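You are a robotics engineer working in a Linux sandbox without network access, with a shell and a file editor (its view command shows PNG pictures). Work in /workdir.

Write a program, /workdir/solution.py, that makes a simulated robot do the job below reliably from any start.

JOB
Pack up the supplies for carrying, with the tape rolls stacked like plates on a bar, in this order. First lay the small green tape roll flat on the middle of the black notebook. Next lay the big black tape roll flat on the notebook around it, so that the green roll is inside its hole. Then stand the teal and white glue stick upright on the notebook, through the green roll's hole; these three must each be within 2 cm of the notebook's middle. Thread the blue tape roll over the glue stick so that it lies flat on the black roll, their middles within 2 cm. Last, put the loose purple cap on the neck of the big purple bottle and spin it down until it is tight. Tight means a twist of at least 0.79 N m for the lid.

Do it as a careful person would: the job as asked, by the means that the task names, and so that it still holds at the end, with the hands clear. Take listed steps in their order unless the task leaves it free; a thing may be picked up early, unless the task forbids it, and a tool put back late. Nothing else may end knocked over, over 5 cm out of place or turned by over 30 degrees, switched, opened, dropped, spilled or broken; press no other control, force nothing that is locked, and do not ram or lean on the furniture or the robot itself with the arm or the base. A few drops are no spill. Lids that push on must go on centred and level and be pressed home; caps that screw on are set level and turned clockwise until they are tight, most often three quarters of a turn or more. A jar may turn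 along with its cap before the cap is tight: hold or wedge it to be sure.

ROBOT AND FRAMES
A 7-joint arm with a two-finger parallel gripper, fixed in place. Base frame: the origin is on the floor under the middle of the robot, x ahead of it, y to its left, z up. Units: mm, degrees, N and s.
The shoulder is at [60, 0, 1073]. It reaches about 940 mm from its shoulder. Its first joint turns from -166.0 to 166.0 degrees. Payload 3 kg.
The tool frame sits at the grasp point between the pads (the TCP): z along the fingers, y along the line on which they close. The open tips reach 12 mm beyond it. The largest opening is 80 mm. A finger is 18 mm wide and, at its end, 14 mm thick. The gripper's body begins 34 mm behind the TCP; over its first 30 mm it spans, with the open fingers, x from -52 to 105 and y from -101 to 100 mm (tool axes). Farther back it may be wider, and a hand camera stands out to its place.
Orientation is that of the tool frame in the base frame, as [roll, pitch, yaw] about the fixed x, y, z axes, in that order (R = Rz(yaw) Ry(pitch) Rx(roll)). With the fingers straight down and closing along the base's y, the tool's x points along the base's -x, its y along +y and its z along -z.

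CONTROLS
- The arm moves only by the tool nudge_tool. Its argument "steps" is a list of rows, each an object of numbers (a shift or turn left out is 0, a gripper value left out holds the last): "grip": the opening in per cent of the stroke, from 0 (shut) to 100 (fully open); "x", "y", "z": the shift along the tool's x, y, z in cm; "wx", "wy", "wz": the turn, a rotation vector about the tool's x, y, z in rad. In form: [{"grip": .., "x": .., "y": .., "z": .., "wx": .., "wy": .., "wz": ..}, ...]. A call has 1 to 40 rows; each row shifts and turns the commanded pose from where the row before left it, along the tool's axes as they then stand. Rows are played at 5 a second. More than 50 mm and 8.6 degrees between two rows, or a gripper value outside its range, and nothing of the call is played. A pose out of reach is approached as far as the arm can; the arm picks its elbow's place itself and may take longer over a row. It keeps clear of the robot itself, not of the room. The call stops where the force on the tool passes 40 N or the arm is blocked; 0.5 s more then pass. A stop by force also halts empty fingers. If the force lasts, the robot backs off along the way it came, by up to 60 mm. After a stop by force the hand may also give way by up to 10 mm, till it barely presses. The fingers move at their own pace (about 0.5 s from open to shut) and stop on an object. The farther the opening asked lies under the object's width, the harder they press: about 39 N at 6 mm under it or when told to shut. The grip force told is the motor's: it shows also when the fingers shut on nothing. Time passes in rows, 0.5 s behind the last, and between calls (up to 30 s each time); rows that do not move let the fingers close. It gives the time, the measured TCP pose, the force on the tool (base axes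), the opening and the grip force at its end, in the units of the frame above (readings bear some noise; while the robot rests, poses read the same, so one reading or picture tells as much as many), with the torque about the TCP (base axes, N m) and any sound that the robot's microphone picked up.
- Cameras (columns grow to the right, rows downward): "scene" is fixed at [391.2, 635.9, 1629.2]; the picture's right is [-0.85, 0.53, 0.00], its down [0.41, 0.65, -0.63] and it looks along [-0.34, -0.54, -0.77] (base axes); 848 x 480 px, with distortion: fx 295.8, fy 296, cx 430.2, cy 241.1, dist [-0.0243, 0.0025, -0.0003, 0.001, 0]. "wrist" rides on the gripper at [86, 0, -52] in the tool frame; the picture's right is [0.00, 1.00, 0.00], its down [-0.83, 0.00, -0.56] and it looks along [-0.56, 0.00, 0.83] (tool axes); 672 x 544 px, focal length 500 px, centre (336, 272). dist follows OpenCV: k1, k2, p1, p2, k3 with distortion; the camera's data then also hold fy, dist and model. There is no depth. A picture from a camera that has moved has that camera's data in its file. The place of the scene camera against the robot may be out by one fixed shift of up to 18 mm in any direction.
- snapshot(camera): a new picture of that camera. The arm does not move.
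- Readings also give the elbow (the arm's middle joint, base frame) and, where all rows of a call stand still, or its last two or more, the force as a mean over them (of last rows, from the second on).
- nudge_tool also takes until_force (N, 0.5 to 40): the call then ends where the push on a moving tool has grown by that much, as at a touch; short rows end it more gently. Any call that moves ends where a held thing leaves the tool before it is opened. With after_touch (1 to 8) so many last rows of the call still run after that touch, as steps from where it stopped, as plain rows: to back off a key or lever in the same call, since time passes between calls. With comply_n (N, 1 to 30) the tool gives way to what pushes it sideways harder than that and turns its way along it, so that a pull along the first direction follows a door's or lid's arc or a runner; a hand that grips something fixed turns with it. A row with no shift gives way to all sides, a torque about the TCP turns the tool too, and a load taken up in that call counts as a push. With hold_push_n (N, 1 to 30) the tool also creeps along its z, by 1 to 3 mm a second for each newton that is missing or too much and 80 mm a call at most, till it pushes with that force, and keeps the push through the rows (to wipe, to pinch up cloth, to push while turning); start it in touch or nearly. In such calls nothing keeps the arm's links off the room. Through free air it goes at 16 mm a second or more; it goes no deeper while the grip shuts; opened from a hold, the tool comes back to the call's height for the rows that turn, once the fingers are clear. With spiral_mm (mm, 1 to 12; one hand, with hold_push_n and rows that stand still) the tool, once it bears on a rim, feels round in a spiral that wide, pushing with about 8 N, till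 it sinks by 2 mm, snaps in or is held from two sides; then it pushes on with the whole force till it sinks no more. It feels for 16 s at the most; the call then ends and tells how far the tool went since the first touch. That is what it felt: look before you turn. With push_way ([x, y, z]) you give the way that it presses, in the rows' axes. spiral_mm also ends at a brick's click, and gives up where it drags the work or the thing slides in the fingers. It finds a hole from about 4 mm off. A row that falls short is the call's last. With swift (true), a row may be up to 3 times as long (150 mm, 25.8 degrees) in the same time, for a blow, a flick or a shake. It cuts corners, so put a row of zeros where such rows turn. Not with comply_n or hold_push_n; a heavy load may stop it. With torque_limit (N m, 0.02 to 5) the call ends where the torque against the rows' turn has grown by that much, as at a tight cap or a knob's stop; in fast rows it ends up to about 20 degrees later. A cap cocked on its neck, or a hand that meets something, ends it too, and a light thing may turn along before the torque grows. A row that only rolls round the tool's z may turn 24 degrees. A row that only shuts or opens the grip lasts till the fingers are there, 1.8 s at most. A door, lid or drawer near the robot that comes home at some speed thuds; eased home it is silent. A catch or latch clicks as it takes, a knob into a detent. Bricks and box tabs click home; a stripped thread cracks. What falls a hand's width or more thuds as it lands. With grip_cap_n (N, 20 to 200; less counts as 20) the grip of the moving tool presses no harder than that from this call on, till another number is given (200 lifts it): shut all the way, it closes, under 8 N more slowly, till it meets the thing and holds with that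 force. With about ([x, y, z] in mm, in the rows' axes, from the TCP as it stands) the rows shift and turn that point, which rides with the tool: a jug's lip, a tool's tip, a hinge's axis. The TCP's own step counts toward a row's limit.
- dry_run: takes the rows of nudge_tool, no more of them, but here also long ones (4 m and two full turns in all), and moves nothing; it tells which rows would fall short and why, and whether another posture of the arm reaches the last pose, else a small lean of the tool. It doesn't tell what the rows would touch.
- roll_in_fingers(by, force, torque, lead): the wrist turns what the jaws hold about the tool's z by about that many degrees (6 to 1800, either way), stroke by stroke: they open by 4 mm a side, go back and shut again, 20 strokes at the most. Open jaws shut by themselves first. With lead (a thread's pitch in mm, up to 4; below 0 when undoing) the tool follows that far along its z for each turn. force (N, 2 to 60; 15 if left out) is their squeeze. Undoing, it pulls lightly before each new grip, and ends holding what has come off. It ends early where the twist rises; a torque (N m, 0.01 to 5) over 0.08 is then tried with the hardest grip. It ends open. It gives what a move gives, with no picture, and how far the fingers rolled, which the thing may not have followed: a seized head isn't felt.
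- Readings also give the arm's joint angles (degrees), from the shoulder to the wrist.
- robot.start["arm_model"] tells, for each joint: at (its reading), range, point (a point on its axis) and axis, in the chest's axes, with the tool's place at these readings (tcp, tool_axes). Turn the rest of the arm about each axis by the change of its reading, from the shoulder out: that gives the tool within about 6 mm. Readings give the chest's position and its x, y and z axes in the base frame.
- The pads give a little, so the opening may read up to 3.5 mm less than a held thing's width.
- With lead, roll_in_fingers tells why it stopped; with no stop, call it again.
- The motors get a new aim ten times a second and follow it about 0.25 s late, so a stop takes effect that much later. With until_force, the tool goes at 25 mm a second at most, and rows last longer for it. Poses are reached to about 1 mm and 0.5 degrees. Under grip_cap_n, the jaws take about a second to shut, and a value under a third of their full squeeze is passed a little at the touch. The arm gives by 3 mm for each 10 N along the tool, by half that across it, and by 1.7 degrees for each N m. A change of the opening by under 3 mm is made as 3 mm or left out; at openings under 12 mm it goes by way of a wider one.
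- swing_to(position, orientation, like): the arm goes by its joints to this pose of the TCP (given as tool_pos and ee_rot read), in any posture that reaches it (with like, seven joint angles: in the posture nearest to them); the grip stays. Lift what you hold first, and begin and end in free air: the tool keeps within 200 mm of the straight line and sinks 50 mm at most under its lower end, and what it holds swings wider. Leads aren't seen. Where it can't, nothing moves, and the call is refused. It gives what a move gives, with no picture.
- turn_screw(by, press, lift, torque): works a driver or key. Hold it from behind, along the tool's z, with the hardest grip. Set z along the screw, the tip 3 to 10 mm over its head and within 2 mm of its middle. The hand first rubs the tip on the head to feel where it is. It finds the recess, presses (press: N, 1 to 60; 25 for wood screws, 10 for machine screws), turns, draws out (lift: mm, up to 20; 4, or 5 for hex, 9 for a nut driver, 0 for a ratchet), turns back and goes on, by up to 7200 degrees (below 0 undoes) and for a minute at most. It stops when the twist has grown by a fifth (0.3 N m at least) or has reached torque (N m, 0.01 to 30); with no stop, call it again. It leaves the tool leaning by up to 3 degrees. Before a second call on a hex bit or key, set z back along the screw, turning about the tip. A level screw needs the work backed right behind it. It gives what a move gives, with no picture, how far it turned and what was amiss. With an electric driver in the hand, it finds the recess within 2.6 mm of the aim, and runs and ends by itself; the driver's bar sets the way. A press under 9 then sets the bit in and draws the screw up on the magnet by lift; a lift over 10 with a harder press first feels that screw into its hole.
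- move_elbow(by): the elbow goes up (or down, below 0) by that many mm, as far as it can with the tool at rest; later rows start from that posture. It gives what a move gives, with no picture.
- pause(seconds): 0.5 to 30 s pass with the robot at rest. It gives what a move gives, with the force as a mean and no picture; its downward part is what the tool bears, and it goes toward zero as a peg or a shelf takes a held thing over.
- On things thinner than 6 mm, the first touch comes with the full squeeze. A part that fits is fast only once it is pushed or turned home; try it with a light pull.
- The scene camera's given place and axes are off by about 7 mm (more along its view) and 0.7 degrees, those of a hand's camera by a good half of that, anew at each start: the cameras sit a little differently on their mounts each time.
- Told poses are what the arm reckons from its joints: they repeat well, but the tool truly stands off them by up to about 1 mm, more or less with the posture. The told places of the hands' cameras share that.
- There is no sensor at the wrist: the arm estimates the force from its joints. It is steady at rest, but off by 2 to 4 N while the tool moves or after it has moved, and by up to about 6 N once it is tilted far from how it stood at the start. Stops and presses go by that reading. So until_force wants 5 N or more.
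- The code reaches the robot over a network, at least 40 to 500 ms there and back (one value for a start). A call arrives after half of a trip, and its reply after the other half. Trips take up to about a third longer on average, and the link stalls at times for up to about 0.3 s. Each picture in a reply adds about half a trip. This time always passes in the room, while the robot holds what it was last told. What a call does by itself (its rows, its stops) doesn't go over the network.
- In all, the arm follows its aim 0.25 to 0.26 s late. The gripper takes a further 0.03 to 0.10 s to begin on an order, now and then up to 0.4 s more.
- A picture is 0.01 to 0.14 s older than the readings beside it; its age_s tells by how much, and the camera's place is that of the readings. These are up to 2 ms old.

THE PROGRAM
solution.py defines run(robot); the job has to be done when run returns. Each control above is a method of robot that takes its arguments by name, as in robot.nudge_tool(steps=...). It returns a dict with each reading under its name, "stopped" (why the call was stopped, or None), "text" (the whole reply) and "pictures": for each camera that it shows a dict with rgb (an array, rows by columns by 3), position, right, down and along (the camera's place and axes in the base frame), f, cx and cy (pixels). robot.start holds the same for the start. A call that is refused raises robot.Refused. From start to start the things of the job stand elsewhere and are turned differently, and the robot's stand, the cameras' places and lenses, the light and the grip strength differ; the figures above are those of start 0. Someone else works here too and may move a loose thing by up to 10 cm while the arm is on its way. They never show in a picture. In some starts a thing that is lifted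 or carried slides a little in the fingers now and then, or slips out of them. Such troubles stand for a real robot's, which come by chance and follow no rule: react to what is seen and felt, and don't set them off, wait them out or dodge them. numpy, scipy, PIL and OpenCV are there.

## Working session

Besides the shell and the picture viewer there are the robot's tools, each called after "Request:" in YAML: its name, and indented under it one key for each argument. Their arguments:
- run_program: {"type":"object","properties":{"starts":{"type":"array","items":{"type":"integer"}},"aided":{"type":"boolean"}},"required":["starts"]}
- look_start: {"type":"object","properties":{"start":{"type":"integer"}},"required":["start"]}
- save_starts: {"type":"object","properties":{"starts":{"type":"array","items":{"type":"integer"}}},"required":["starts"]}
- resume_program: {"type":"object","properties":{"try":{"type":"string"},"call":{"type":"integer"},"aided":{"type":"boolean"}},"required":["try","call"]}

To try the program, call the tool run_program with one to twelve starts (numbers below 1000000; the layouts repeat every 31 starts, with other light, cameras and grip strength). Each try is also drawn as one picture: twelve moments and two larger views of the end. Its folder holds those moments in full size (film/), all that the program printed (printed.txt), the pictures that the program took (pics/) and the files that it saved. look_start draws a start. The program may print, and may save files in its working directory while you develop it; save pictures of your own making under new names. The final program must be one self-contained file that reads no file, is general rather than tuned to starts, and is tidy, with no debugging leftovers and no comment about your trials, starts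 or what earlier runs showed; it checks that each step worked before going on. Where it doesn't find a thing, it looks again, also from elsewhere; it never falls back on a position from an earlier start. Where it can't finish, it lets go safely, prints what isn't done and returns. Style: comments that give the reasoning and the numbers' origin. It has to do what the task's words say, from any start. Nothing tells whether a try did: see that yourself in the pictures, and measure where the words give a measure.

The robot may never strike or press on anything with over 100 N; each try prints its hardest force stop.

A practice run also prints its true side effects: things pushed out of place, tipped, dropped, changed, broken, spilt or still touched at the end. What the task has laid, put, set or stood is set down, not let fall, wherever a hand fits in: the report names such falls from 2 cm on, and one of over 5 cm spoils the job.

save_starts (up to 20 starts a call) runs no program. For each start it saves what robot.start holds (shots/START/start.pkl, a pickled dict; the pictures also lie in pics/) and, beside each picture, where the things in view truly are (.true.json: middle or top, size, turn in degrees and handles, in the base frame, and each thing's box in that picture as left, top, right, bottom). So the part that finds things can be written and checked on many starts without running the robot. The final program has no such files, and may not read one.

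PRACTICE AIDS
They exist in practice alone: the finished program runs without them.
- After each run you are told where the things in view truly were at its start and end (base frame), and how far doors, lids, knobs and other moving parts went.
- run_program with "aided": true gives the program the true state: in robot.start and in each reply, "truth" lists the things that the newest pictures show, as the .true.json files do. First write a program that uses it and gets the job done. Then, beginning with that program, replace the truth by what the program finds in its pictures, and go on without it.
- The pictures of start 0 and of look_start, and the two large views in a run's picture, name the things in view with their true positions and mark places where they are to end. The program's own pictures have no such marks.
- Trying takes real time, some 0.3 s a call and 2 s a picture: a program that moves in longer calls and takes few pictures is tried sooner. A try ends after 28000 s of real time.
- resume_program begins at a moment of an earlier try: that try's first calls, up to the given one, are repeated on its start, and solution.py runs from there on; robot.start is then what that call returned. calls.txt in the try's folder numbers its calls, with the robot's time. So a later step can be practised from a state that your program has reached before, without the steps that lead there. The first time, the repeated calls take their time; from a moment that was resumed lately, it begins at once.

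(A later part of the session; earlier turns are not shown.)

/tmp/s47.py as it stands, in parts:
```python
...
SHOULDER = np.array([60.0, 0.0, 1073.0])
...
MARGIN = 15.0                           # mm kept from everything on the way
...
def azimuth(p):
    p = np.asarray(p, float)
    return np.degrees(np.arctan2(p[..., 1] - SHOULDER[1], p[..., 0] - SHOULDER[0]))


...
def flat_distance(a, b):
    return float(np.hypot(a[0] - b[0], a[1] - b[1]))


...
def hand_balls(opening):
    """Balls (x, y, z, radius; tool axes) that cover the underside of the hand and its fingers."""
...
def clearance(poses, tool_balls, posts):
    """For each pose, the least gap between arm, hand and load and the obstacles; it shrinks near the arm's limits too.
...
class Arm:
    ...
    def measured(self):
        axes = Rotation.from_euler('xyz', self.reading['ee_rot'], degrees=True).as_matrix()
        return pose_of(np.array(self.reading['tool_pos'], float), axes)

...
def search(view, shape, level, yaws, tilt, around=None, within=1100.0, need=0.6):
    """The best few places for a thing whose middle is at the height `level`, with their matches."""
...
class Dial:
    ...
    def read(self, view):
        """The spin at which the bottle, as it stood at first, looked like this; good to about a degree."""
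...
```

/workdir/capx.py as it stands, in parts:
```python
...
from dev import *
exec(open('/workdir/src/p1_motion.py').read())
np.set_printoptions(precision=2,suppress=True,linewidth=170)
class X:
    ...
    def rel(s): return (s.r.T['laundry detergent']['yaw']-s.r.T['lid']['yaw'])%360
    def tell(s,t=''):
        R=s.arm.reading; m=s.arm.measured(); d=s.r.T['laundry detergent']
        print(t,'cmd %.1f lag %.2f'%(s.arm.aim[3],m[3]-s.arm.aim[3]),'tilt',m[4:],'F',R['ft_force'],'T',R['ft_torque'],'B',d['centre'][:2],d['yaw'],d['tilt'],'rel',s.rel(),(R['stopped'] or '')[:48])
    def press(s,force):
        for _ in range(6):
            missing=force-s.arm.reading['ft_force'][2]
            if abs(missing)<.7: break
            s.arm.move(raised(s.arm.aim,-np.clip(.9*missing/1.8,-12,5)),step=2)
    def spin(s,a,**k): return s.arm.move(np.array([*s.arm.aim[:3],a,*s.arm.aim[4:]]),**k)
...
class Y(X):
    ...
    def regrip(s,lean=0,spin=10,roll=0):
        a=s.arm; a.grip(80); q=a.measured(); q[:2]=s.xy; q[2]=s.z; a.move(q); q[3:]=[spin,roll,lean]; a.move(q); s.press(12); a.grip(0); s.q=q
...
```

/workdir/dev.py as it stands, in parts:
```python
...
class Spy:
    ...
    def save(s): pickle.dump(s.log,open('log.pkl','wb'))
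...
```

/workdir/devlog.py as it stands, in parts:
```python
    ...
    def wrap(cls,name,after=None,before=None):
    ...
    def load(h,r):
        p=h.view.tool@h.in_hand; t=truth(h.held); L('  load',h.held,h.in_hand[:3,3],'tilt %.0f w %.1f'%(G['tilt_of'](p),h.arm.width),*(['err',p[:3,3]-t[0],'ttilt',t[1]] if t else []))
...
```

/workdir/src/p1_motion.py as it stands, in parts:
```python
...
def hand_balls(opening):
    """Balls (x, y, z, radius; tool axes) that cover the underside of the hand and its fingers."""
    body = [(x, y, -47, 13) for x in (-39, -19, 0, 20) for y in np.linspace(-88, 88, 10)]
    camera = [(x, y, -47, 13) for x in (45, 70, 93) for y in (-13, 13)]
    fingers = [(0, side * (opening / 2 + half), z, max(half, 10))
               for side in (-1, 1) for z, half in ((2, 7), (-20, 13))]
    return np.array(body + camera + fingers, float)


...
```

```bash
cd /workdir && python3 - <<'EOF'
import re
s=open('src/p1_motion.py').read()
old='''    """Balls (x, y, z, radius; tool axes) that cover the underside of the hand and its fingers."""
    body = [(x, y, -47, 13) for x in (-39, -19, 0, 20) for y in np.linspace(-88, 88, 10)]
    camera = [(x, y, -47, 13) for x in (45, 70, 93) for y in (-13, 13)]
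'''
new='''    """Balls (x, y, z, radius; tool axes) that cover the hand's underside and ends, its camera and its fingers."""
    body = [(x, y, -47, 13) for x in (-39, -19, 0, 20) for y in np.linspace(-88, 88, 10)]
    body += [(x, y, -75, 20) for x in (-12, 12) for y in (-82, 82)]
    camera = [(x, y, -47, 13) for x in (45, 70, 93) for y in (-13, 13)] + [(83, 0, -72, 22)]
'''
assert old in s
open('src/p1_motion.py','w').write(s.replace(old,new))
EOF
ls runs | tail -30; grep -n "SCREW_DOWN" -A110 runs/045_start16/trace.txt | cut -c1-200
```

```text
036_start19
036_start3
036_start4
037_start6
038_start37
038_start50
039_start6
040_start35
040_start44
040_start50
040_start56
041_start56
042_start36
042_start50
042_start56
042_start58
043_start50
044_start50
045_start10
045_start11
045_start12
045_start14
045_start15
045_start16
045_start18
045_start9
046_start12
047_start36
048_start36
049_start36
104: 148  199.9 SCREW_DOWN
105- 149  200.9 travel [ 359.2  628.8 1230.8    0.     0.    -2. ] elbow -2
106- 151  204.4 touch -15.4 z 1165.4 [0.4, -0.9, 2.1]
107- 167  216.5   cap grip_cap [ 358.8  629.2 1165.1   13.8    0.1   -0.5] F [-0.3, 0.7, 12.1] Tz -0.02 w 57.1 B [359.0, 629.0] -46.0 0 lid 1179.0 0 rel 244.0 
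108- 169  218.1   dial -14.00 spin -14.1 Fz 14.3 Tz 0.16 defl 7.2 z 1164.8 Byaw -46.0 rel 272.0
109- 176  226.6   cap grip_cap [ 358.8  629.3 1164.8   13.7    0.1   -0.2] F [-0.7, 1.0, 12.0] Tz 0.05 w 57.4 B [359.0, 629.0] -46.0 0 lid 1179.0 0 rel 272.0 
110- 178  228.2   dial -14.00 spin -14.2 Fz 10.4 Tz 0.07 defl 6.0 z 1164.5 Byaw -46.0 rel 299.0
111- 185  237.1   cap grip_cap [ 358.9  629.2 1164.6   13.9    0.1   -0.4] F [-0.1, 1.5, 11.8] Tz 0.0 w 57.4 B [359.0, 629.0] -46.0 0 lid 1179.0 0 rel 299.0 
112- 187  238.7   dial -14.00 spin -14.1 Fz 11.5 Tz 0.03 defl 7.3 z 1164.3 Byaw -46.0 rel 327.0
113- 194  247.0   cap grip_cap [ 359.   629.1 1164.2   13.8   -0.1   -0.3] F [-0.8, 0.8, 11.7] Tz 0.06 w 57.4 B [359.0, 629.0] -46.0 0 lid 1179.0 0 rel 327.0 
114- 196  248.6   dial -13.75 spin -13.9 Fz 10.3 Tz 0.07 defl 6.1 z 1163.9 Byaw -46.0 rel 355.0
115- 203  257.0   cap grip_cap [ 359.1  629.1 1163.9   13.9   -0.    -0.3] F [-2.0, 0.2, 12.2] Tz -0.03 w 57.4 B [359.0, 629.0] -46.0 0 lid 1178.0 0 rel 355.0 
116- 205  258.6   dial -14.00 spin -13.9 Fz 7.9 Tz 0.05 defl 5.1 z 1163.6 Byaw -46.0 rel 23.0
117- 212  267.2   cap grip_cap [ 358.9  629.3 1163.4   13.7   -0.    -0.3] F [-1.5, 0.9, 10.6] Tz 0.07 w 57.1 B [359.0, 629.0] -46.0 0 lid 1178.0 0 rel 23.0 
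118- 214  268.8   dial -14.00 spin -14.1 Fz 10.7 Tz 0.02 defl 5.7 z 1163.1 Byaw -46.0 rel 50.0
119- 221  277.3   cap grip_cap [ 358.9  629.4 1163.3   13.8   -0.1    0. ] F [1.2, 0.6, 11.8] Tz -0.04 w 56.8 B [359.0, 629.0] -46.0 0 lid 1178.0 0 rel 50.0 
120- 223  278.9   dial -14.00 spin -14.1 Fz 11.9 Tz -0.08 defl 6.6 z 1163.0 Byaw -46.0 rel 78.0
121- 230  287.6   cap grip_cap [ 358.9  629.3 1162.8   13.7   -0.2   -0.2] F [1.0, 0.2, 12.0] Tz 0.11 w 56.5 B [359.0, 629.0] -46.0 0 lid 1177.0 0 rel 78.0 
122- 232  289.2   dial -13.75 spin -13.8 Fz 13.1 Tz 0.1 defl 6.7 z 1162.6 Byaw -46.0 rel 106.0
123- 239  298.0   cap grip_cap [ 359.   629.1 1162.8   13.8    0.    -0.3] F [0.9, 0.2, 10.8] Tz 0.03 w 56.3 B [359.0, 628.0] -46.0 0 lid 1177.0 0 rel 106.0 
124- 241  299.6   dial -12.00 spin -13.5 Fz 11.0 Tz 0.41 defl 5.9 z 1162.6 Byaw -47.0 rel 132.0
125- 248  308.2   cap grip_cap [ 358.8  629.3 1162.4   13.6    0.1   -0.3] F [1.4, 0.0, 10.9] Tz 0.0 w 56.0 B [359.0, 629.0] -47.0 0 lid 1177.0 0 rel 132.0 
126- 250  309.8   dial 14.25 spin -13.7 Fz 11.2 Tz 0.21 defl 7.4 z 1162.4 Byaw -74.0 rel 133.0
127- 255  316.7 TIGHTEN
128- 261  323.1   cap grip_cap [ 359.2  629.5 1162.4   10.     0.    -0.4] F [1.6, 1.3, 11.5] Tz 0.01 w 56.8 B [359.0, 629.0] -46.0 0 lid 1177.0 0 rel 133.0 
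129- 266  327.6   dial 10.25 spin -6.9 Fz 35.5 Tz 0.58 defl 22.0 z 1162.3 Byaw -63.0 rel 133.0
130- 280  380.5   dial 15.25 spin -7.4 Fz 31.9 Tz 0.25 defl 19.8 z 1162.2 Byaw -69.0 rel 130.0
131- 286  387.9 TIGHTEN
132- 291  393.5   cap grip_cap [ 360.1  629.7 1162.4   10.1   -0.    -0.5] F [1.2, -0.7, 11.8] Tz 0.03 w 57.1 B [360.0, 629.0] -47.0 0 lid 1177.0 0 rel 130.0 
133- 296  398.0   dial 8.00 spin -7.1 Fz 30.9 Tz 0.46 defl 18.7 z 1162.3 Byaw -61.0 rel 133.0
134- 304  450.8   dial 12.00 spin -7.3 Fz 32.3 Tz 0.22 defl 19.9 z 1162.4 Byaw -65.0 rel 131.0
135- 309  457.6 TIGHTEN
136- 314  463.2   cap grip_cap [ 360.7  629.8 1162.5    9.9    0.    -0.4] F [1.0, -0.7, 11.4] Tz 0.07 w 57.1 B [361.0, 630.0] -47.0 0 lid 1177.0 0 rel 130.0 
137- 319  467.7   dial 8.00 spin -7.2 Fz 31.5 Tz 0.35 defl 20.9 z 1162.3 Byaw -61.0 rel 133.0
138- 329  522.0   dial 11.75 spin -7.2 Fz 33.0 Tz 0.28 defl 21.5 z 1162.2 Byaw -65.0 rel 130.0
139- 336  530.2 TIGHTEN
140- 342  536.8   cap grip_cap [ 360.   630.4 1162.3    9.9    0.    -0.4] F [-0.1, -0.6, 10.9] Tz -0.05 w 56.8 B [360.0, 630.0] -47.0 0 lid 1177.0 0 rel 130.0 
141- 347  541.3   dial 8.00 spin -6.8 Fz 31.9 Tz 0.45 defl 21.9 z 1162.4 Byaw -61.0 rel 133.0
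142- 354  593.3   dial 5.75 spin -7.1 Fz 32.3 Tz 0.45 defl 21.7 z 1162.2 Byaw -59.0 rel 137.0
143- 363  604.1 TROUBLE in screw_down the cap is not tight yet
144- 363  604.1 RECOVER
145: 365  606.1 SCREW_DOWN
146- 366  607.2 travel [ 359.2  628.8 1230.8    0.     0.    -2. ] elbow -7
147- 368  610.8 touch -18.4 z 1162.4 [-0.1, -1.2, 1.1]
148- 383  621.9   cap grip_cap [ 359.5  628.  1162.4   14.    -0.1   -0. ] F [-1.2, -0.6, 8.8] Tz -0.01 w 56.8 B [360.0, 630.0] -47.0 0 lid 1177.0 0 rel 137.0 
149- 385  623.4   dial 13.50 spin -13.2 Fz 9.4 Tz 0.2 defl 5.7 z 1162.4 Byaw -74.0 rel 137.0
150- 390  628.9 TIGHTEN
151- 395  634.3   cap grip_cap [ 359.2  627.8 1162.3   10.2    0.1   -0.3] F [2.4, -0.5, 12.0] Tz -0.08 w 56.3 B [360.0, 629.0] -47.0 0 lid 1177.0 0 rel 137.0 
152- 400  638.9   dial 10.00 spin -6.9 Fz 30.7 Tz 0.51 defl 19.5 z 1162.2 Byaw -64.0 rel 137.0
153- 409  692.5   dial 14.75 spin -7.3 Fz 32.4 Tz 0.22 defl 21.2 z 1162.1 Byaw -69.0 rel 131.0
154- 415  699.9 TIGHTEN
155- 420  705.3   cap grip_cap [ 359.7  627.9 1162.4   10.3   -0.1   -0.2] F [1.6, -1.6, 11.1] Tz 0.04 w 56.8 B [360.0, 629.0] -47.0 0 lid 1177.0 0 rel 131.0 
156- 425  709.8   dial 10.00 spin -6.5 Fz 32.1 Tz 0.5 defl 20.4 z 1162.2 Byaw -63.0 rel 132.0
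157- 433  762.6   dial 14.00 spin -7.5 Fz 31.8 Tz 0.28 defl 21.9 z 1162.4 Byaw -69.0 rel 129.0
158- 439  770.0 TIGHTEN
159- 444  775.4   cap grip_cap [ 359.5  627.7 1162.4   10.3    0.    -0.2] F [-0.2, -1.1, 12.8] Tz -0.02 w 56.8 B [360.0, 629.0] -49.0 0 lid 1177.0 0 rel 128.0 
160- 448  779.2   dial 8.50 spin -7.0 Fz 29.7 Tz 0.36 defl 19.8 z 1162.4 Byaw -62.0 rel 132.0
161- 463  832.4   dial 12.50 spin -7.4 Fz 32.1 Tz 0.24 defl 19.1 z 1162.5 Byaw -67.0 rel 130.0
162- 468  839.5 TIGHTEN
163- 473  844.9   cap grip_cap [ 360.1  628.6 1162.5   10.1   -0.1   -0.4] F [-0.1, 0.1, 12.9] Tz -0.01 w 56.8 B [361.0, 631.0] -48.0 0 lid 1177.0 0 rel 130.0 
164- 478  849.2   dial 9.00 spin -6.9 Fz 31.8 Tz 0.29 defl 20.2 z 1162.4 Byaw -63.0 rel 132.0
165- 485  901.2   dial 11.00 spin -6.9 Fz 31.0 Tz 0.45 defl 20.1 z 1162.3 Byaw -65.0 rel 132.0
166- 492  910.8 TROUBLE in screw_down the cap is not tight yet
167- 492  910.8 RECOVER
168: 494  912.8 SCREW_DOWN
169- 495  913.8 travel [ 359.2  628.8 1230.8    0.     0.    -2. ] elbow -3
170- 497  917.5 touch -18.4 z 1162.4 [2.5, -0.6, 0.6]
171- 514  930.0   cap grip_cap [ 359.4  628.8 1162.6   14.    -0.    -0.4] F [2.7, -0.4, 13.7] Tz -0.04 w 56.0 B [360.0, 632.0] -47.0 0 lid 1177.0 0 rel 133.0 
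172- 516  931.6   dial 13.00 spin -13.2 Fz 13.3 Tz 0.42 defl 7.5 z 1162.5 Byaw -73.0 rel 134.0
173- 521  937.4 TIGHTEN
174- 525  941.8   cap grip_cap [ 357.8  629.5 1162.4    9.8    0.1   -0.3] F [0.5, 0.1, 10.8] Tz 0.0 w 56.3 B [359.0, 631.0] -47.0 0 lid 1177.0 0 rel 134.0 
175- 530  946.3   dial 9.75 spin -6.9 Fz 29.0 Tz 0.58 defl 19.3 z 1162.3 Byaw -64.0 rel 134.0
176- 538  999.3   dial 13.75 spin -7.4 Fz 30.3 Tz 0.29 defl 20.3 z 1162.3 Byaw -68.0 rel 131.0
177- 544 1006.5 TIGHTEN
178- 548 1011.1   cap grip_cap [ 359.1  628.5 1162.5   10.2    0.    -0.2] F [1.6, -1.5, 10.3] Tz 0.14 w 56.8 B [360.0, 630.0] -47.0 0 lid 1177.0 0 rel 131.0 
179- 553 1015.6   dial 9.50 spin -7.3 Fz 29.7 Tz 0.32 defl 19.5 z 1162.4 Byaw -64.0 rel 132.0
180- 561 1068.3   dial 12.75 spin -7.4 Fz 30.7 Tz 0.16 defl 20.3 z 1162.3 Byaw -67.0 rel 131.0
181- 567 1076.1 TIGHTEN
182- 573 1082.2   cap grip_cap [ 358.7  628.7 1162.5   10.2   -0.    -0.3] F [1.7, -1.2, 11.8] Tz -0.02 w 56.8 B [360.0, 631.0] -47.0 0 lid 1177.0 0 rel 131.0 
183- 578 1086.5   dial 9.50 spin -7.0 Fz 29.2 Tz 0.43 defl 19.5 z 1162.2 Byaw -63.0 rel 132.0
184- 588 1140.9   dial 12.75 spin -7.2 Fz 32.4 Tz 0.29 defl 22.1 z 1162.2 Byaw -67.0 rel 130.0
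185- 594 1148.5 TIGHTEN
186- 599 1153.9   cap grip_cap [ 357.7  629.3 1162.4   10.2   -0.    -0.4] F [1.3, -1.2, 12.0] Tz 0.12 w 56.8 B [359.0, 632.0] -47.0 0 lid 1177.0 0 rel 131.0 
187- 603 1157.6   dial 9.00 spin -7.1 Fz 28.5 Tz 0.35 defl 19.8 z 1162.4 Byaw -63.0 rel 132.0
188- 612 1211.2   dial 12.00 spin -7.2 Fz 31.7 Tz 0.35 defl 21.8 z 1162.2 Byaw -66.0 rel 131.0
189- 619 1220.6 TROUBLE in screw_down the cap is not tight yet
190- 619 1220.6 RECOVER
191: 621 1222.5 SCREW_DOWN
192- 622 1223.7 travel [ 359.2  628.8 1230.8    0.     0.    -2. ] elbow -6
193- 624 1227.3 touch -18.3 z 1162.5 [2.6, -0.1, 1.1]
194- 640 1239.4   cap grip_cap [ 358.7  628.8 1162.5   13.7    0.    -0.2] F [0.4, 0.8, 11.2] Tz 0.01 w 56.0 B [360.0, 632.0] -47.0 0 lid 1177.0 0 rel 131.0 
195- 642 1241.0   dial 13.25 spin -13.8 Fz 11.5 Tz 0.27 defl 7.1 z 1162.5 Byaw -75.0 rel 131.0
196- 647 1246.4 TIGHTEN
197- 652 1251.9   cap grip_cap [ 359.4  628.4 1162.4   10.     0.1   -0.5] F [1.8, 1.3, 12.9] Tz 0.1 w 56.5 B [361.0, 632.0] -48.0 0 lid 1177.0 0 rel 131.0 
198- 656 1255.6   dial 9.50 spin -7.2 Fz 31.0 Tz 0.65 defl 19.6 z 1162.3 Byaw -64.0 rel 132.0
199- 669 1312.3   dial 14.50 spin -7.6 Fz 31.5 Tz 0.16 defl 21.3 z 1162.3 Byaw -70.0 rel 128.0
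200- 675 1319.8 TIGHTEN
201- 680 1325.2   cap grip_cap [ 359.8  628.2 1162.8    9.9   -0.1   -0.4] F [3.6, 2.0, 12.8] Tz 0.05 w 56.8 B [361.0, 632.0] -64.0 0 lid 1177.0 0 rel 113.0 
202- 684 1329.0   dial 9.25 spin -7.5 Fz 29.7 Tz 0.3 defl 19.7 z 1162.5 Byaw -64.0 rel 130.0
203- 694 1383.3   dial 11.50 spin -7.3 Fz 29.4 Tz 0.23 defl 20.6 z 1162.4 Byaw -66.0 rel 130.0
204- 701 1391.3 TIGHTEN
205- 706 1396.7   cap grip_cap [ 359.1  628.3 1162.5    9.8    0.    -0.4] F [1.2, -1.3, 11.8] Tz -0.04 w 56.8 B [361.0, 633.0] -48.0 0 lid 1177.0 0 rel 130.0 
206- 711 1401.2   dial 9.00 spin -7.4 Fz 29.4 Tz 0.25 defl 19.6 z 1162.3 Byaw -64.0 rel 131.0
207- 720 1454.9   dial 13.25 spin -7.6 Fz 31.5 Tz 0.25 defl 21.3 z 1162.2 Byaw -68.0 rel 130.0
208- 726 1462.5 TIGHTEN
209- 730 1467.2   cap grip_cap [ 359.3  628.3 1162.6    9.7   -0.    -0.4] F [2.6, -1.6, 11.6] Tz -0.01 w 56.8 B [361.0, 633.0] -57.0 0 lid 1177.0 0 rel 120.0 
210- 735 1471.7   dial 8.75 spin -7.1 Fz 29.8 Tz 0.35 defl 19.7 z 1162.4 Byaw -64.0 rel 130.0
211- 743 1524.6   dial 12.25 spin -7.6 Fz 31.3 Tz 0.09 defl 20.8 z 1162.3 Byaw -67.0 rel 130.0
212- 750 1534.0 TROUBLE in screw_down the cap is not tight yet
213- 750 1534.0 RECOVER
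214: 752 1536.0 SCREW_DOWN
215- 753 1537.3 travel [ 359.2  628.8 1230.8    0.     0.    -2. ] elbow -4
216- 755 1541.2 touch -18.1 z 1162.7 [1.1, -1.3, 1.7]
217- 770 1552.5   cap grip_cap [ 359.4  628.4 1162.6   14.2   -0.1   -0.3] F [3.6, 2.2, 10.7] Tz -0.05 w 56.0 B [361.0, 633.0] -56.0 0 lid 1177.0 0 rel 121.0 
218- 772 1554.0   dial 3.25 spin -13.3 Fz 11.0 Tz 0.15 defl 6.8 z 1162.5 Byaw -73.0 rel 132.0
219- 780 1561.5 TIGHTEN
220- 785 1567.0   cap grip_cap [ 359.8  628.  1162.3    9.9   -0.1   -0.4] F [3.6, -0.8, 10.5] Tz -0.05 w 56.8 B [361.0, 633.0] -57.0 0 lid 1177.0 0 rel 131.0 
221- 790 1571.5   dial 3.25 spin -6.7 Fz 32.2 Tz 0.47 defl 19.7 z 1162.1 Byaw -66.0 rel 138.0
222- 798 1624.2   dial -2.25 spin -7.3 Fz 31.3 Tz 0.31 defl 21.1 z 1162.2 Byaw -61.0 rel 141.0
223- 804 1630.9 TIGHTEN
224- 809 1636.7   cap grip_cap [ 360.4  628.  1162.5   10.2   -0.    -0.3] F [0.7, -0.1, 13.1] Tz 0.04 w 57.4 B [362.0, 632.0] -57.0 0 lid 1177.0 0 rel 141.0 
225- 814 1641.2   dial 10.75 spin -6.8 Fz 28.7 Tz 0.4 defl 19.8 z 1162.3 Byaw -74.0 rel 141.0
226- 822 1694.0   dial 5.75 spin -6.9 Fz 30.8 Tz 0.41 defl 20.8 z 1162.1 Byaw -69.0 rel 147.0
```

```bash
cd /workdir && cat > solution.py <<'EOF'
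import sys; sys.path.insert(0,'/workdir')
from capx import *
def run(robot):
    s=Y(robot,(359.2,628.8),1166)
    s.regrip(0,30); s.press(33); s.tell('pressed')
    for a in range(25,-41,-5):
        s.spin(a); s.tell('turn')
    s.r.snapshot(camera='scene')
EOF
cat dev.py | head -60
```

```text
import pickle, numpy as np, time
np.set_printoptions(precision=1,suppress=True,linewidth=170)
class Spy:
    """logs all calls and replies (with truth when aided)"""
    def __init__(s,robot):
        s._r=robot; s.start=robot.start; s.Refused=robot.Refused; s.log=[('start',{},robot.start)]; s.T={}; s.upd(robot.start); s.tag=''; s.verbose=False
    def upd(s,r):
        for t in r.get('truth',[]) or []: s.T[t['name']]=t
    def __getattr__(s,name):
        def f(**k):
            r=getattr(s._r,name)(**k); s.upd(r); r2=dict(r); r2['tag']=s.tag; r2['T']=dict(s.T); s.log.append((name,k,r2))
            if s.verbose and 'tool_pos' in r: print('   #%d'%(len(s.log)-1),r['time'],r['tool_pos'],r['ee_rot'],'F',r['ft_force'],'Tz',r['ft_torque'][2],'w',r['width'],(r['stopped'] or '')[:70],[k for k in r if 'reach' in k or 'sound' in k or 'hear' in k] or '')
            return r
        return f
    def save(s): pickle.dump(s.log,open('log.pkl','wb'))
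NAMES={'green':'insulating tape','black':'duct tape','blue':'masking tape','glue':'glue stick','notebook':'notebook','bottle':'laundry detergent','cap':'lid'}
```

Request:
resume_program:
  try: "045_start16"
  call: 255
  aided: true

```text
start 16: the program ran to its end; ended at 339 s after 26 calls; force stops 0; side effects: insulating tape on the floor; laundry detergent/cap is still touched; insulating tape was dropped, not set down; insulating tape was let fall 103 cm into its place; picture: runs/050_start16/film.png
truly, at the start (base frame, mm): insulating tape middle [261.0, 480.0, 919.0], turned 164.0 degrees; notebook middle [545.0, 403.0, 916.0], turned 45.0 degrees; duct tape middle [717.0, 302.0, 934.0], turned 115.0 degrees; glue stick middle [401.0, 343.0, 958.0], turned 26.0 degrees; masking tape middle [697.0, 79.0, 922.0], turned -117.0 degrees; laundry detergent middle [359.0, 629.0, 1051.0], turned -46.0 degrees
truly, at the end (base frame, mm): notebook middle [540.0, 406.0, 916.0], turned 45.0 degrees; duct tape middle [547.0, 406.0, 947.0], turned 141.0 degrees; glue stick middle [548.0, 407.0, 971.0], turned 14.0 degrees; masking tape middle [551.0, 396.0, 983.0], turned -90.0 degrees; laundry detergent middle [359.0, 628.0, 1051.0], turned -109.0 degrees; lid middle [359.0, 628.0, 1177.0], turned 112.0 degrees; tape measure middle [517.0, 643.0, 943.0], turned 115.0 degrees; pencil middle [658.0, 488.0, 914.0], turned 127.0 degrees; marker pen middle [700.0, 544.0, 919.0], turned 142.0 degrees; microfibre cloth middle [311.0, 980.0, 911.0], its own corners [[328.0, 783.0, 912.0], [497.0, 980.0, 911.0], [301.0, 1158.0, 911.0], [131.0, 961.0, 911.0]], 100% lying open
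truly, parts that move: tool drawer slides from 0 (shut) to 420 (open) mm: 0 at the start, 0 to 0 on the way, 0 at the end; kettle switch turns from 0 (shut) to 14 (open) degrees: 0 at the start, 0 to 0 on the way, 0 at the end; tape drawer slides from 0 (shut) to 420 (open) mm: 0 at the start, 0 to 0 on the way, 0 at the end
begin cmd 13.8 lag 0.00 tilt [0.2 0.3] F [0.2, 1.3, 0.2] T [-0.03, -0.03, -0.09] B [359.0, 629.0] -48.0 0 rel 131.0 
pressed cmd 30.0 lag 0.19 tilt [-0.2 -0.6] F [3.6, 2.2, 32.9] T [-0.15, 0.57, 0.01] B [359.0, 629.0] -48.0 0 rel 131.0 
turn cmd 25.0 lag 1.04 tilt [-0.1 -0.7] F [2.9, 2.5, 32.1] T [-0.31, 0.24, 0.46] B [359.0, 628.0] -49.0 0 rel 134.0 
turn cmd 20.0 lag 1.14 tilt [-0.1 -0.7] F [1.0, -1.6, 31.4] T [-0.44, 0.18, 0.47] B [359.0, 627.0] -52.0 0 rel 136.0 
turn cmd 15.0 lag 1.31 tilt [ 0.  -0.7] F [-0.1, -1.9, 32.5] T [-0.32, 0.12, 0.47] B [358.0, 627.0] -56.0 0 rel 137.0 
turn cmd 10.0 lag 1.37 tilt [-0.  -0.8] F [-0.2, 0.8, 32.5] T [-0.38, 0.16, 0.66] B [358.0, 627.0] -61.0 0 rel 137.0 
turn cmd 5.0 lag 1.40 tilt [-0.  -0.8] F [1.5, -1.0, 32.0] T [-0.19, 0.17, 0.52] B [358.0, 627.0] -65.0 0 rel 138.0 
turn cmd 0.0 lag 1.06 tilt [-0.  -0.9] F [0.1, -0.6, 30.7] T [-0.1, 0.12, 0.38] B [358.0, 628.0] -70.0 0 rel 138.0 
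turn cmd -5.0 lag 1.00 tilt [ 0.  -0.9] F [1.2, 1.3, 31.9] T [-0.17, 0.01, 0.47] B [358.0, 628.0] -75.0 0 rel 138.0 
turn cmd -10.0 lag 1.25 tilt [-0. -1.] F [3.2, 2.0, 31.0] T [-0.23, 0.24, 0.29] B [358.0, 628.0] -80.0 0 rel 138.0 
turn cmd -15.0 lag 1.09 tilt [ 0.1 -0.9] F [1.4, -0.1, 32.3] T [-0.3, 0.12, 0.43] B [358.0, 628.0] -85.0 0 rel 138.0 
turn cmd -20.0 lag 1.16 tilt [ 0.1 -0.9] F [-0.6, -3.7, 32.0] T [-0.08, 0.08, 0.57] B [358.0, 628.0] -90.0 0 rel 138.0 
turn cmd -25.0 lag 1.37 tilt [ 0.2 -1. ] F [1.4, 1.1, 31.7] T [-0.48, -0.07, 0.58] B [358.0, 628.0] -94.0 0 rel 139.0 
turn cmd -30.0 lag 1.40 tilt [ 0.1 -0.9] F [0.7, 0.8, 30.7] T [-0.14, -0.18, 0.59] B [358.0, 628.0] -99.0 0 rel 139.0 
turn cmd -35.0 lag 1.00 tilt [ 0.2 -1. ] F [0.8, 1.2, 31.1] T [-0.53, -0.17, 0.33] B [359.0, 627.0] -105.0 0 rel 138.0 
turn cmd -40.0 lag 1.25 tilt [ 0.2 -0.9] F [1.6, 2.0, 32.9] T [-0.38, -0.14, 0.31] B [359.0, 628.0] -109.0 0 rel 139.0
```

```bash
cd /workdir && python3 - <<'EOF'
import pickle,numpy as np
from PIL import Image
L=pickle.load(open('runs/045_start16/log.pkl','rb'))
ims=[L[i][2]['pictures']['wrist']['rgb'] for i in (157,266,280,790) if 'wrist' in L[i][2].get('pictures',{})]
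print([i for i in range(140,170) if L[i][0]=='snapshot'],len(ims))
W=np.vstack([np.hstack(ims[:2]),np.hstack((ims+ims)[2:4])])
Image.fromarray(W).save('v/c16.png')
EOF
ls runs/050_start16 runs/050_start16/*
```

```text
[140, 142, 144, 154, 156, 158, 160, 162, 169] 3
runs/050_start16/calls.txt
runs/050_start16/film.png
runs/050_start16/printed.txt
runs/050_start16/solution.py

runs/050_start16:
calls.txt
film
film.png
pics
printed.txt
solution.py

runs/050_start16/film:
00_0s.png
01_16s.png
02_56s.png
03_72s.png
04_92s.png
05_116s.png
06_142s.png
07_181s.png
08_216s.png
09_255s.png
10_318s.png
11_339s.png

runs/050_start16/pics:
290_wrist.json
290_wrist.png
317_scene.json
317_scene.png
```

View /workdir/v/c16.png

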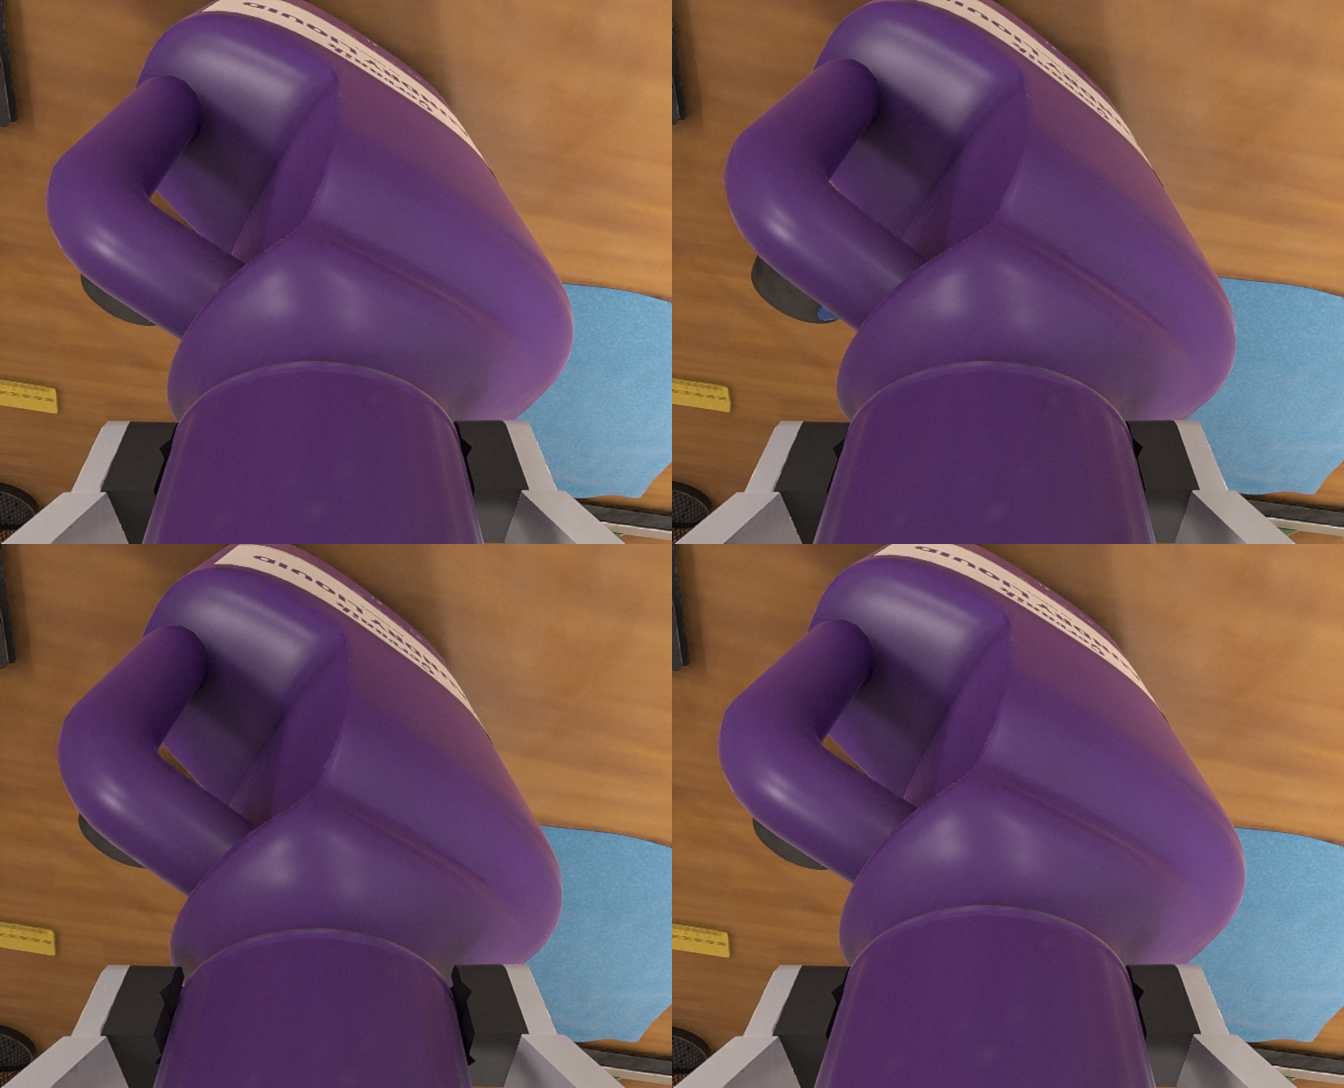

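View /workdir/runs/050_start16/film.png

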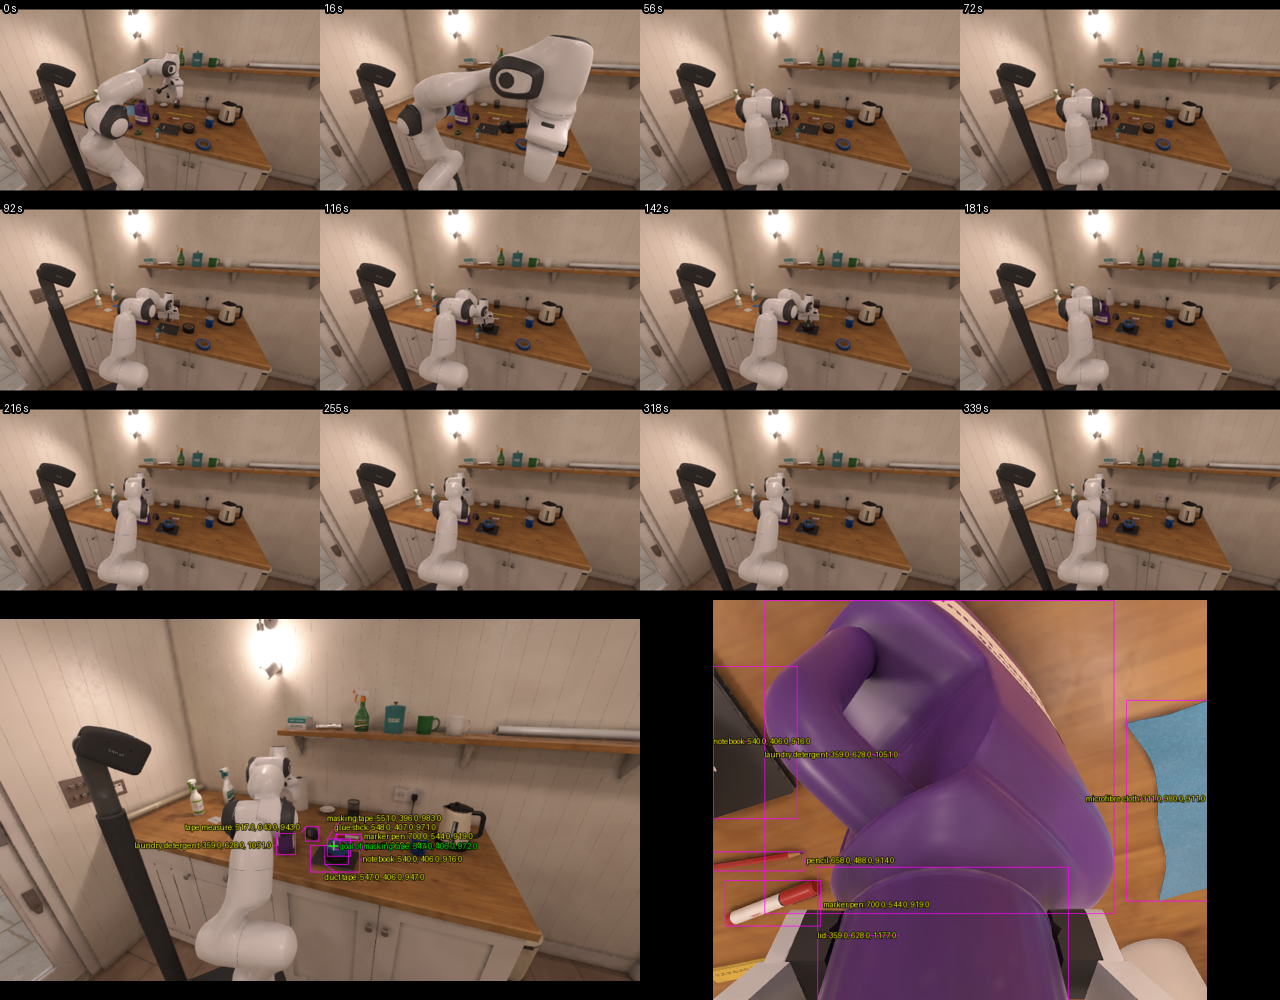

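```bash
cd /workdir && cat > solution.py <<'EOF'
import sys; sys.path.insert(0,'/workdir')
from capx import *
def run(robot):
    s=Y(robot,(359.2,628.8),1166)
    def st():
        m=s.arm.measured(); h=azimuth(m)+m[3]; B=s.r.T['laundry detergent']['yaw']; l=s.r.T['lid']['yaw']
        return 'hb %.0f hl %.0f rel %.0f B %.0f Tz %.2f w %.1f z %.1f'%((h-B)%360,(h-l)%360,s.rel(),B,s.arm.reading['ft_torque'][2],s.arm.width,m[2])
    for hb in (121,126,131,116,111,106,101,96,136,141):
        B=s.r.T['laundry detergent']['yaw']; a=hb+B-64.5+max(0,wrap(131-s.rel()))
        s.regrip(0,a); s.press(33); t=st(); s.spin(a-14-max(0,wrap(131-s.rel()))); print(t,'->',st())
        s.press(36); s.spin(s.arm.aim[3]+16); print('        back',st())
EOF
```

```text
(no output)
```

Request:
resume_program:
  try: "045_start16"
  call: 255
  aided: true

```text
start 16: the program ran to its end; ended at 479 s after 150 calls; force stops 0; side effects: insulating tape on the floor; laundry detergent/cap is still touched; insulating tape was dropped, not set down; insulating tape was let fall 103 cm into its place; picture: runs/051_start16/film.png
truly, at the start (base frame, mm): insulating tape middle [261.0, 480.0, 919.0], turned 164.0 degrees; notebook middle [545.0, 403.0, 916.0], turned 45.0 degrees; duct tape middle [717.0, 302.0, 934.0], turned 115.0 degrees; glue stick middle [401.0, 343.0, 958.0], turned 26.0 degrees; masking tape middle [697.0, 79.0, 922.0], turned -117.0 degrees; laundry detergent middle [359.0, 629.0, 1051.0], turned -46.0 degrees
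truly, at the end (base frame, mm): notebook middle [540.0, 406.0, 916.0], turned 45.0 degrees; duct tape middle [547.0, 406.0, 947.0], turned 141.0 degrees; glue stick middle [548.0, 407.0, 971.0], turned 14.0 degrees; masking tape middle [551.0, 396.0, 983.0], turned -90.0 degrees; laundry detergent middle [352.0, 621.0, 1051.0], turned -93.0 degrees; lid middle [352.0, 621.0, 1177.0], turned 130.0 degrees; tape measure middle [517.0, 643.0, 943.0], turned 115.0 degrees; pencil middle [658.0, 488.0, 914.0], turned 127.0 degrees; marker pen middle [700.0, 544.0, 919.0], turned 142.0 degrees; microfibre cloth middle [311.0, 980.0, 911.0], its own corners [[328.0, 783.0, 912.0], [497.0, 980.0, 911.0], [301.0, 1158.0, 911.0], [131.0, 961.0, 911.0]], 100% lying open
begin cmd 13.8 lag 0.00 tilt [0.2 0.3] F [0.2, 1.3, 0.2] T [-0.03, -0.03, -0.09] B [359.0, 629.0] -48.0 0 rel 131.0 
hb 121 hl 252 rel 131 B -48 Tz -0.02 w 56.8 z 1162.3 -> hb 120 hl 252 rel 132 B -60 Tz 0.56 w 56.8 z 1162.3
        back hb 135 hl 253 rel 118 B -60 Tz -0.08 w 56.8 z 1162.4
hb 139 hl 257 rel 118 B -60 Tz 0.03 w 56.0 z 1162.4 -> hb 126 hl 257 rel 131 B -73 Tz 0.45 w 56.3 z 1162.3
        back hb 141 hl 257 rel 116 B -73 Tz -0.09 w 56.0 z 1162.4
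hb 146 hl 262 rel 116 B -73 Tz -0.10 w 56.8 z 1162.4 -> hb 125 hl 261 rel 136 B -80 Tz 0.38 w 56.5 z 1162.3
        back hb 140 hl 261 rel 121 B -80 Tz -0.17 w 56.5 z 1162.2
hb 126 hl 247 rel 121 B -80 Tz 0.17 w 57.1 z 1162.3 -> hb 114 hl 247 rel 133 B -91 Tz 0.52 w 57.1 z 1162.3
        back hb 129 hl 248 rel 119 B -91 Tz -0.05 w 57.1 z 1162.4
hb 123 hl 242 rel 119 B -91 Tz 0.02 w 57.1 z 1162.1 -> hb 106 hl 242 rel 136 B -99 Tz 0.48 w 57.1 z 1162.1
        back hb 119 hl 242 rel 123 B -97 Tz -0.14 w 57.1 z 1162.4
hb 114 hl 238 rel 124 B -97 Tz -0.15 w 56.8 z 1162.4 -> hb 102 hl 238 rel 136 B -105 Tz 0.42 w 56.5 z 1162.4
        back hb 115 hl 238 rel 123 B -103 Tz -0.19 w 56.5 z 1162.7
hb 109 hl 232 rel 123 B -103 Tz -0.04 w 56.0 z 1162.7 -> hb 95 hl 232 rel 137 B -110 Tz 0.36 w 56.0 z 1162.3
        back hb 95 hl 231 rel 136 B -96 Tz -0.53 w 56.0 z 1162.2
hb 96 hl 232 rel 136 B -96 Tz 0.06 w 56.0 z 1162.2 -> hb 95 hl 233 rel 138 B -108 Tz 0.50 w 56.0 z 1162.1
        back hb 96 hl 233 rel 137 B -95 Tz -0.79 w 56.0 z 1162.0
hb 136 hl 273 rel 137 B -95 Tz -0.03 w 56.8 z 1162.4 -> hb 135 hl 273 rel 138 B -107 Tz 0.62 w 56.8 z 1162.3
        back hb 136 hl 273 rel 137 B -94 Tz -0.60 w 56.8 z 1162.2
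hb 141 hl 278 rel 137 B -94 Tz 0.02 w 56.0 z 1162.2 -> hb 140 hl 278 rel 138 B -106 Tz 0.48 w 56.0 z 1162.4
        back hb 141 hl 278 rel 137 B -93 Tz -0.72 w 56.0 z 1162.1
```

```bash
cd /workdir && cat > tw.py <<'EOF'
import re,sys,numpy as np
for d in sys.argv[1:]:
    t=open(d+'/trace.txt').read().split('\n')
    rows=[]; seat=None; out=[]
    for l in t:
        m=re.search(r'cap grip_cap \[(.*?)\].* w (\S+) B \[.*?\] (\S+) .*rel (\S+)',l)
        if m:
            q=[float(x) for x in m[1].split()]; rel=float(m[4])
            if seat is None: seat=rel+240; az=np.degrees(np.arctan2(q[1],q[0]-60)); lean=q[5]; B0=float(m[3])
            rows.append(('g',q[3],(rel-seat+180)%360-180,float(m[3])-B0))
        m=re.search(r'dial (\S+) spin (\S+) .*Byaw (\S+) rel (\S+)',l)
        if m: rows.append(('d',float(m[1]),(float(m[4])-seat+180)%360-180,float(m[3])-B0))
        if 'TIGHTEN' in l: rows.append(('T',))
    if seat is None: continue
    k=[r[0] for r in rows].index('T') if ('T',) in rows else len(rows)
    print(d[5:],'lean %.0f hb0 %.0f'%(lean,(az-B0)%180),' '.join('|' if r[0]=='T' else '%s%.1f/%d'%(r[0],r[1],r[2]) for r in rows[k-4:k+14]))
EOF
python3 tw.py runs/042* runs/044* runs/045*
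```

```text
042_start36 lean -0 hb0 14 g14.0/-19 d-11.8/7 g13.8/7 d10.8/12 | g10.0/12 d5.0/16 d-2.2/20 | g9.9/21 d9.8/21 d7.8/23
042_start50 lean -12 hb0 111 g13.9/-44 d-13.5/-17 g14.0/-17 d-9.5/6 | g10.0/6 d3.0/13 d11.5/9 | g10.2/8 d9.2/10 d3.5/17 | g10.2/17 d9.5/18 d3.5/18
042_start56 lean -0 hb0 124 g13.7/-19 d-12.8/7 g14.1/7 d12.8/10 | g9.9/10 d4.8/16 d-1.2/22 | g9.8/22 d10.0/22 d5.8/24
042_start58 lean -0 hb0 92 g13.8/-18 d-12.0/8 g13.8/8 d12.8/11 | g10.0/10 d5.5/16 d-0.8/21 | g9.9/21 d10.0/22 d11.2/22 | g10.3/22 d10.5/23 d11.2/23 | g10.1/23Traceback (most recent call last):
  File "/workdir/tw.py", line 3, in <module>
    t=open(d+'/trace.txt').read().split('\n')
      ~~~~^^^^^^^^^^^^^^^^
FileNotFoundError: [Errno 2] No such file or directory: 'runs/044_start50/trace.txt'
```

```bash
cd /workdir && python3 tw.py runs/045*
```

```text
045_start10 lean -0 hb0 79 g14.1/-17 d-11.5/9 g13.8/9 d13.0/11 | g10.1/11 d5.5/16 d-1.2/22 | g9.9/22 d9.5/22 d7.5/23
045_start11 lean -0 hb0 93 g13.9/-46 d-13.8/-18 g13.7/-17 d-10.8/7 | g9.8/7 d3.5/13 d-2.2/22 | g9.8/21 d10.0/22 d7.2/24
045_start14 lean -1 hb0 20 g14.0/-18 d-12.8/8 g14.1/8 d11.2/11 | g10.1/11 d6.0/16 d0.5/23 | g10.1/23 d10.0/23 d7.5/24
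045_start15 lean -1 hb0 114 g14.0/-45 d-12.0/-19 g13.9/-19 d-5.8/2 | g9.8/-2 d1.5/10 d-9.0/21 | g9.8/21 d9.2/20 d6.5/22
045_start16 lean -0 hb0 111 g13.8/-18 d-12.0/8 g13.6/8 d14.2/9 | g10.0/9 d10.2/9 d15.2/6 | g10.1/6 d8.0/9 d12.0/7 | g9.9/6 d8.0/9 d11.8/6 | g9.9/6
045_start18 lean -0 hb0 100 g14.2/-17 d-11.0/9 g14.2/9 d14.5/9 | g10.2/10 d6.2/14 d-3.0/22 | g10.0/22 d10.0/22 d11.0/23
045_start9 lean -0 hb0 31 g13.7/-45 d-14.0/-17 g13.6/-17 d-10.0/6 | g9.5/7 d3.5/13 d-6.5/20 | g9.6/20 d8.8/20 d7.8/22
```

```bash
cd /workdir && cat > tl.py <<'EOF'
from replay import *
import json,os
G=load(); globals().update(G)
out=[]
for s in sorted(int(x) for x in os.listdir('shots')):
    B=None
    for f in glob.glob('shots/%d/**/*.true.json'%s,recursive=True):
        T=json.load(open(f)); T=T if isinstance(T,list) else T.get('things',T)
        for t in T:
            if t['name']=='laundry detergent': B=t
    if not B: print(s,'none'); continue
    c=B.get('centre') or B.get('middle'); p=np.array([c[0],c[1],1162.5+18.5])
    for lean in range(0,33,2):
        poses=np.array([[*p,sp,0,-lean] for sp in (-14,18)],float)
        if clearance(poses,hand_balls(80)[:-4],np.zeros((0,4))).min()>=MARGIN: break
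    print(s,s%31,c,'r %.0f'%flat_distance(c,SHOULDER),'lean',lean,'hb0 %.0f'%((azimuth(c)-B['yaw'])%180))
EOF
python3 tl.py
```

```text
0 0 [342.0, 543.0, 1051.0] r 612 lean 0 hb0 77
1 1 [349.0, 572.0, 1051.0] r 641 lean 0 hb0 114
2 2 [325.0, 483.0, 1051.0] r 551 lean 0 hb0 171
3 3 [293.0, 627.0, 1051.0] r 669 lean 0 hb0 97
4 4 [569.0, 527.0, 1051.0] r 733 lean 4 hb0 103
5 5 [431.0, 615.0, 1051.0] r 718 lean 0 hb0 14
6 6 [363.0, 499.0, 1051.0] r 584 lean 0 hb0 29
7 7 [361.0, 544.0, 1051.0] r 622 lean 0 hb0 16
8 8 [187.0, 677.0, 1051.0] r 689 lean 0 hb0 130
9 9 [184.0, 580.0, 1051.0] r 593 lean 0 hb0 33
10 10 [428.0, 515.0, 1051.0] r 633 lean 0 hb0 78
11 11 [313.0, 605.0, 1051.0] r 656 lean 0 hb0 93
12 12 [339.0, 555.0, 1051.0] r 621 lean 0 hb0 28
13 13 [320.0, 687.0, 1051.0] r 735 lean 4 hb0 123
14 14 [325.0, 580.0, 1051.0] r 638 lean 0 hb0 20
15 15 [326.0, 602.0, 1051.0] r 658 lean 0 hb0 114
16 16 [359.0, 629.0, 1051.0] r 696 lean 0 hb0 111
17 17 [652.0, 207.0, 1051.0] r 627 lean 0 hb0 126
18 18 [345.0, 629.0, 1051.0] r 691 lean 0 hb0 100
19 19 [238.0, 745.0, 1051.0] r 766 lean 12 hb0 111
20 20 [456.0, 542.0, 1051.0] r 671 lean 0 hb0 117
21 21 [395.0, 484.0, 1051.0] r 589 lean 0 hb0 96
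22 22 [284.0, 493.0, 1051.0] r 542 lean 0 hb0 23
23 23 [311.0, 636.0, 1051.0] r 684 lean 0 hb0 111
24 24 [690.0, 130.0, 1051.0] r 643 lean 0 hb0 12
25 25 [315.0, 665.0, 1051.0] r 712 lean 0 hb0 124
26 26 [269.0, 502.0, 1051.0] r 544 lean 0 hb0 35
27 27 [483.0, 571.0, 1051.0] r 711 lean 0 hb0 91
28 28 [361.0, 544.0, 1051.0] r 622 lean 0 hb0 16
29 29 [417.0, 461.0, 1051.0] r 583 lean 0 hb0 177
30 30 [361.0, 615.0, 1051.0] r 685 lean 0 hb0 19
```

```bash
cd /workdir && cat runs/043_start50/printed.txt | cut -c1-220; cat runs/044_start50/printed.txt | cut -c1-220; cat runs/044_start50/solution.py; head -3 runs/044_start50/calls.txt; grep -n "SCREW_DOWN\|TIGHTEN" runs/042_start50/trace.txt
```

```text
begin cmd -9.4 lag 0.00 tilt [ -0.1 -12. ] F [1.4, 0.3, -0.9] T [-0.16, 0.07, 0.14] B [239.0, 747.0] -34.0 0 rel 156.0 
 [8.5, 17, -25.5, 0] 13: 16! 17! 16! 15! 14! fine 14.8 F [1.9, 1.0, 6.0] [239.0, 748.0]
 [12.75, 12.75, -25.5, 0] 16: 16 17 16! 17 16 fine 16.7 F [2.6, 1.2, 32.0] [238.0, 745.0]
 [25.5, -25.5, 0] 17: 18 18 17 17 18 fine 18.0 F [2.5, 1.4, 32.2] [238.0, 745.0]
 [6.4, 19.1, -25.5, 0] 18: 18 18 18 18 18 fine 18.5 F [1.6, 2.6, 32.1] [239.0, 748.0]
 [12.75, 25.5, -25.5, -12.75] 19: 18 19 19 19 19 fine 18.3 F [2.0, -1.5, 31.6] [241.0, 750.0]
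 [8.5, 8.5, 8.5, -25.5, 0] 19: 19 19 19 19 19 fine 18.7 F [2.7, 3.6, 32.2] [243.0, 755.0]
begin cmd -9.4 lag 0.00 tilt [ -0.1 -12. ] F [1.4, 0.3, -0.9] T [-0.16, 0.07, 0.14] B [239.0, 747.0] -34.0 0 rel 156.0 
tool 14: 12/158! 14/149 14/148 15/146 16/145 16/145 fine 15.8 F [6.6, 3.9, 31.8] [242.0, 746.0] 0
tool 16: 16/143 17/143 17/144 17/144 16/145 17/144 fine 16.7 F [8.2, 3.1, 33.2] [244.0, 746.0] 0
half 17: 17/142 17/144 18/144 18/144 18/145 19/145 fine 18.5 F [2.9, -0.2, 34.0] [239.0, 744.0] 0
exec(open('/workdir/capx.py').read())
def run(robot):
    x=Y(robot,[238.2,744.6],1173)
    for k in range(2): x.regrip(-12); x.rock3(33,6,'tool',seat=150)
    x.regrip(-12); x.rock3(33,6,'half',seat=150,mix=.5)
1 0.8 s nudge_tool
2 5.6 s nudge_tool
3 5.8 s snapshot
29:  44   72.8 SCREW_DOWN
50: 142  181.4 TIGHTEN
54: 177  251.3 TIGHTEN
58: 203  322.4 TIGHTEN
```

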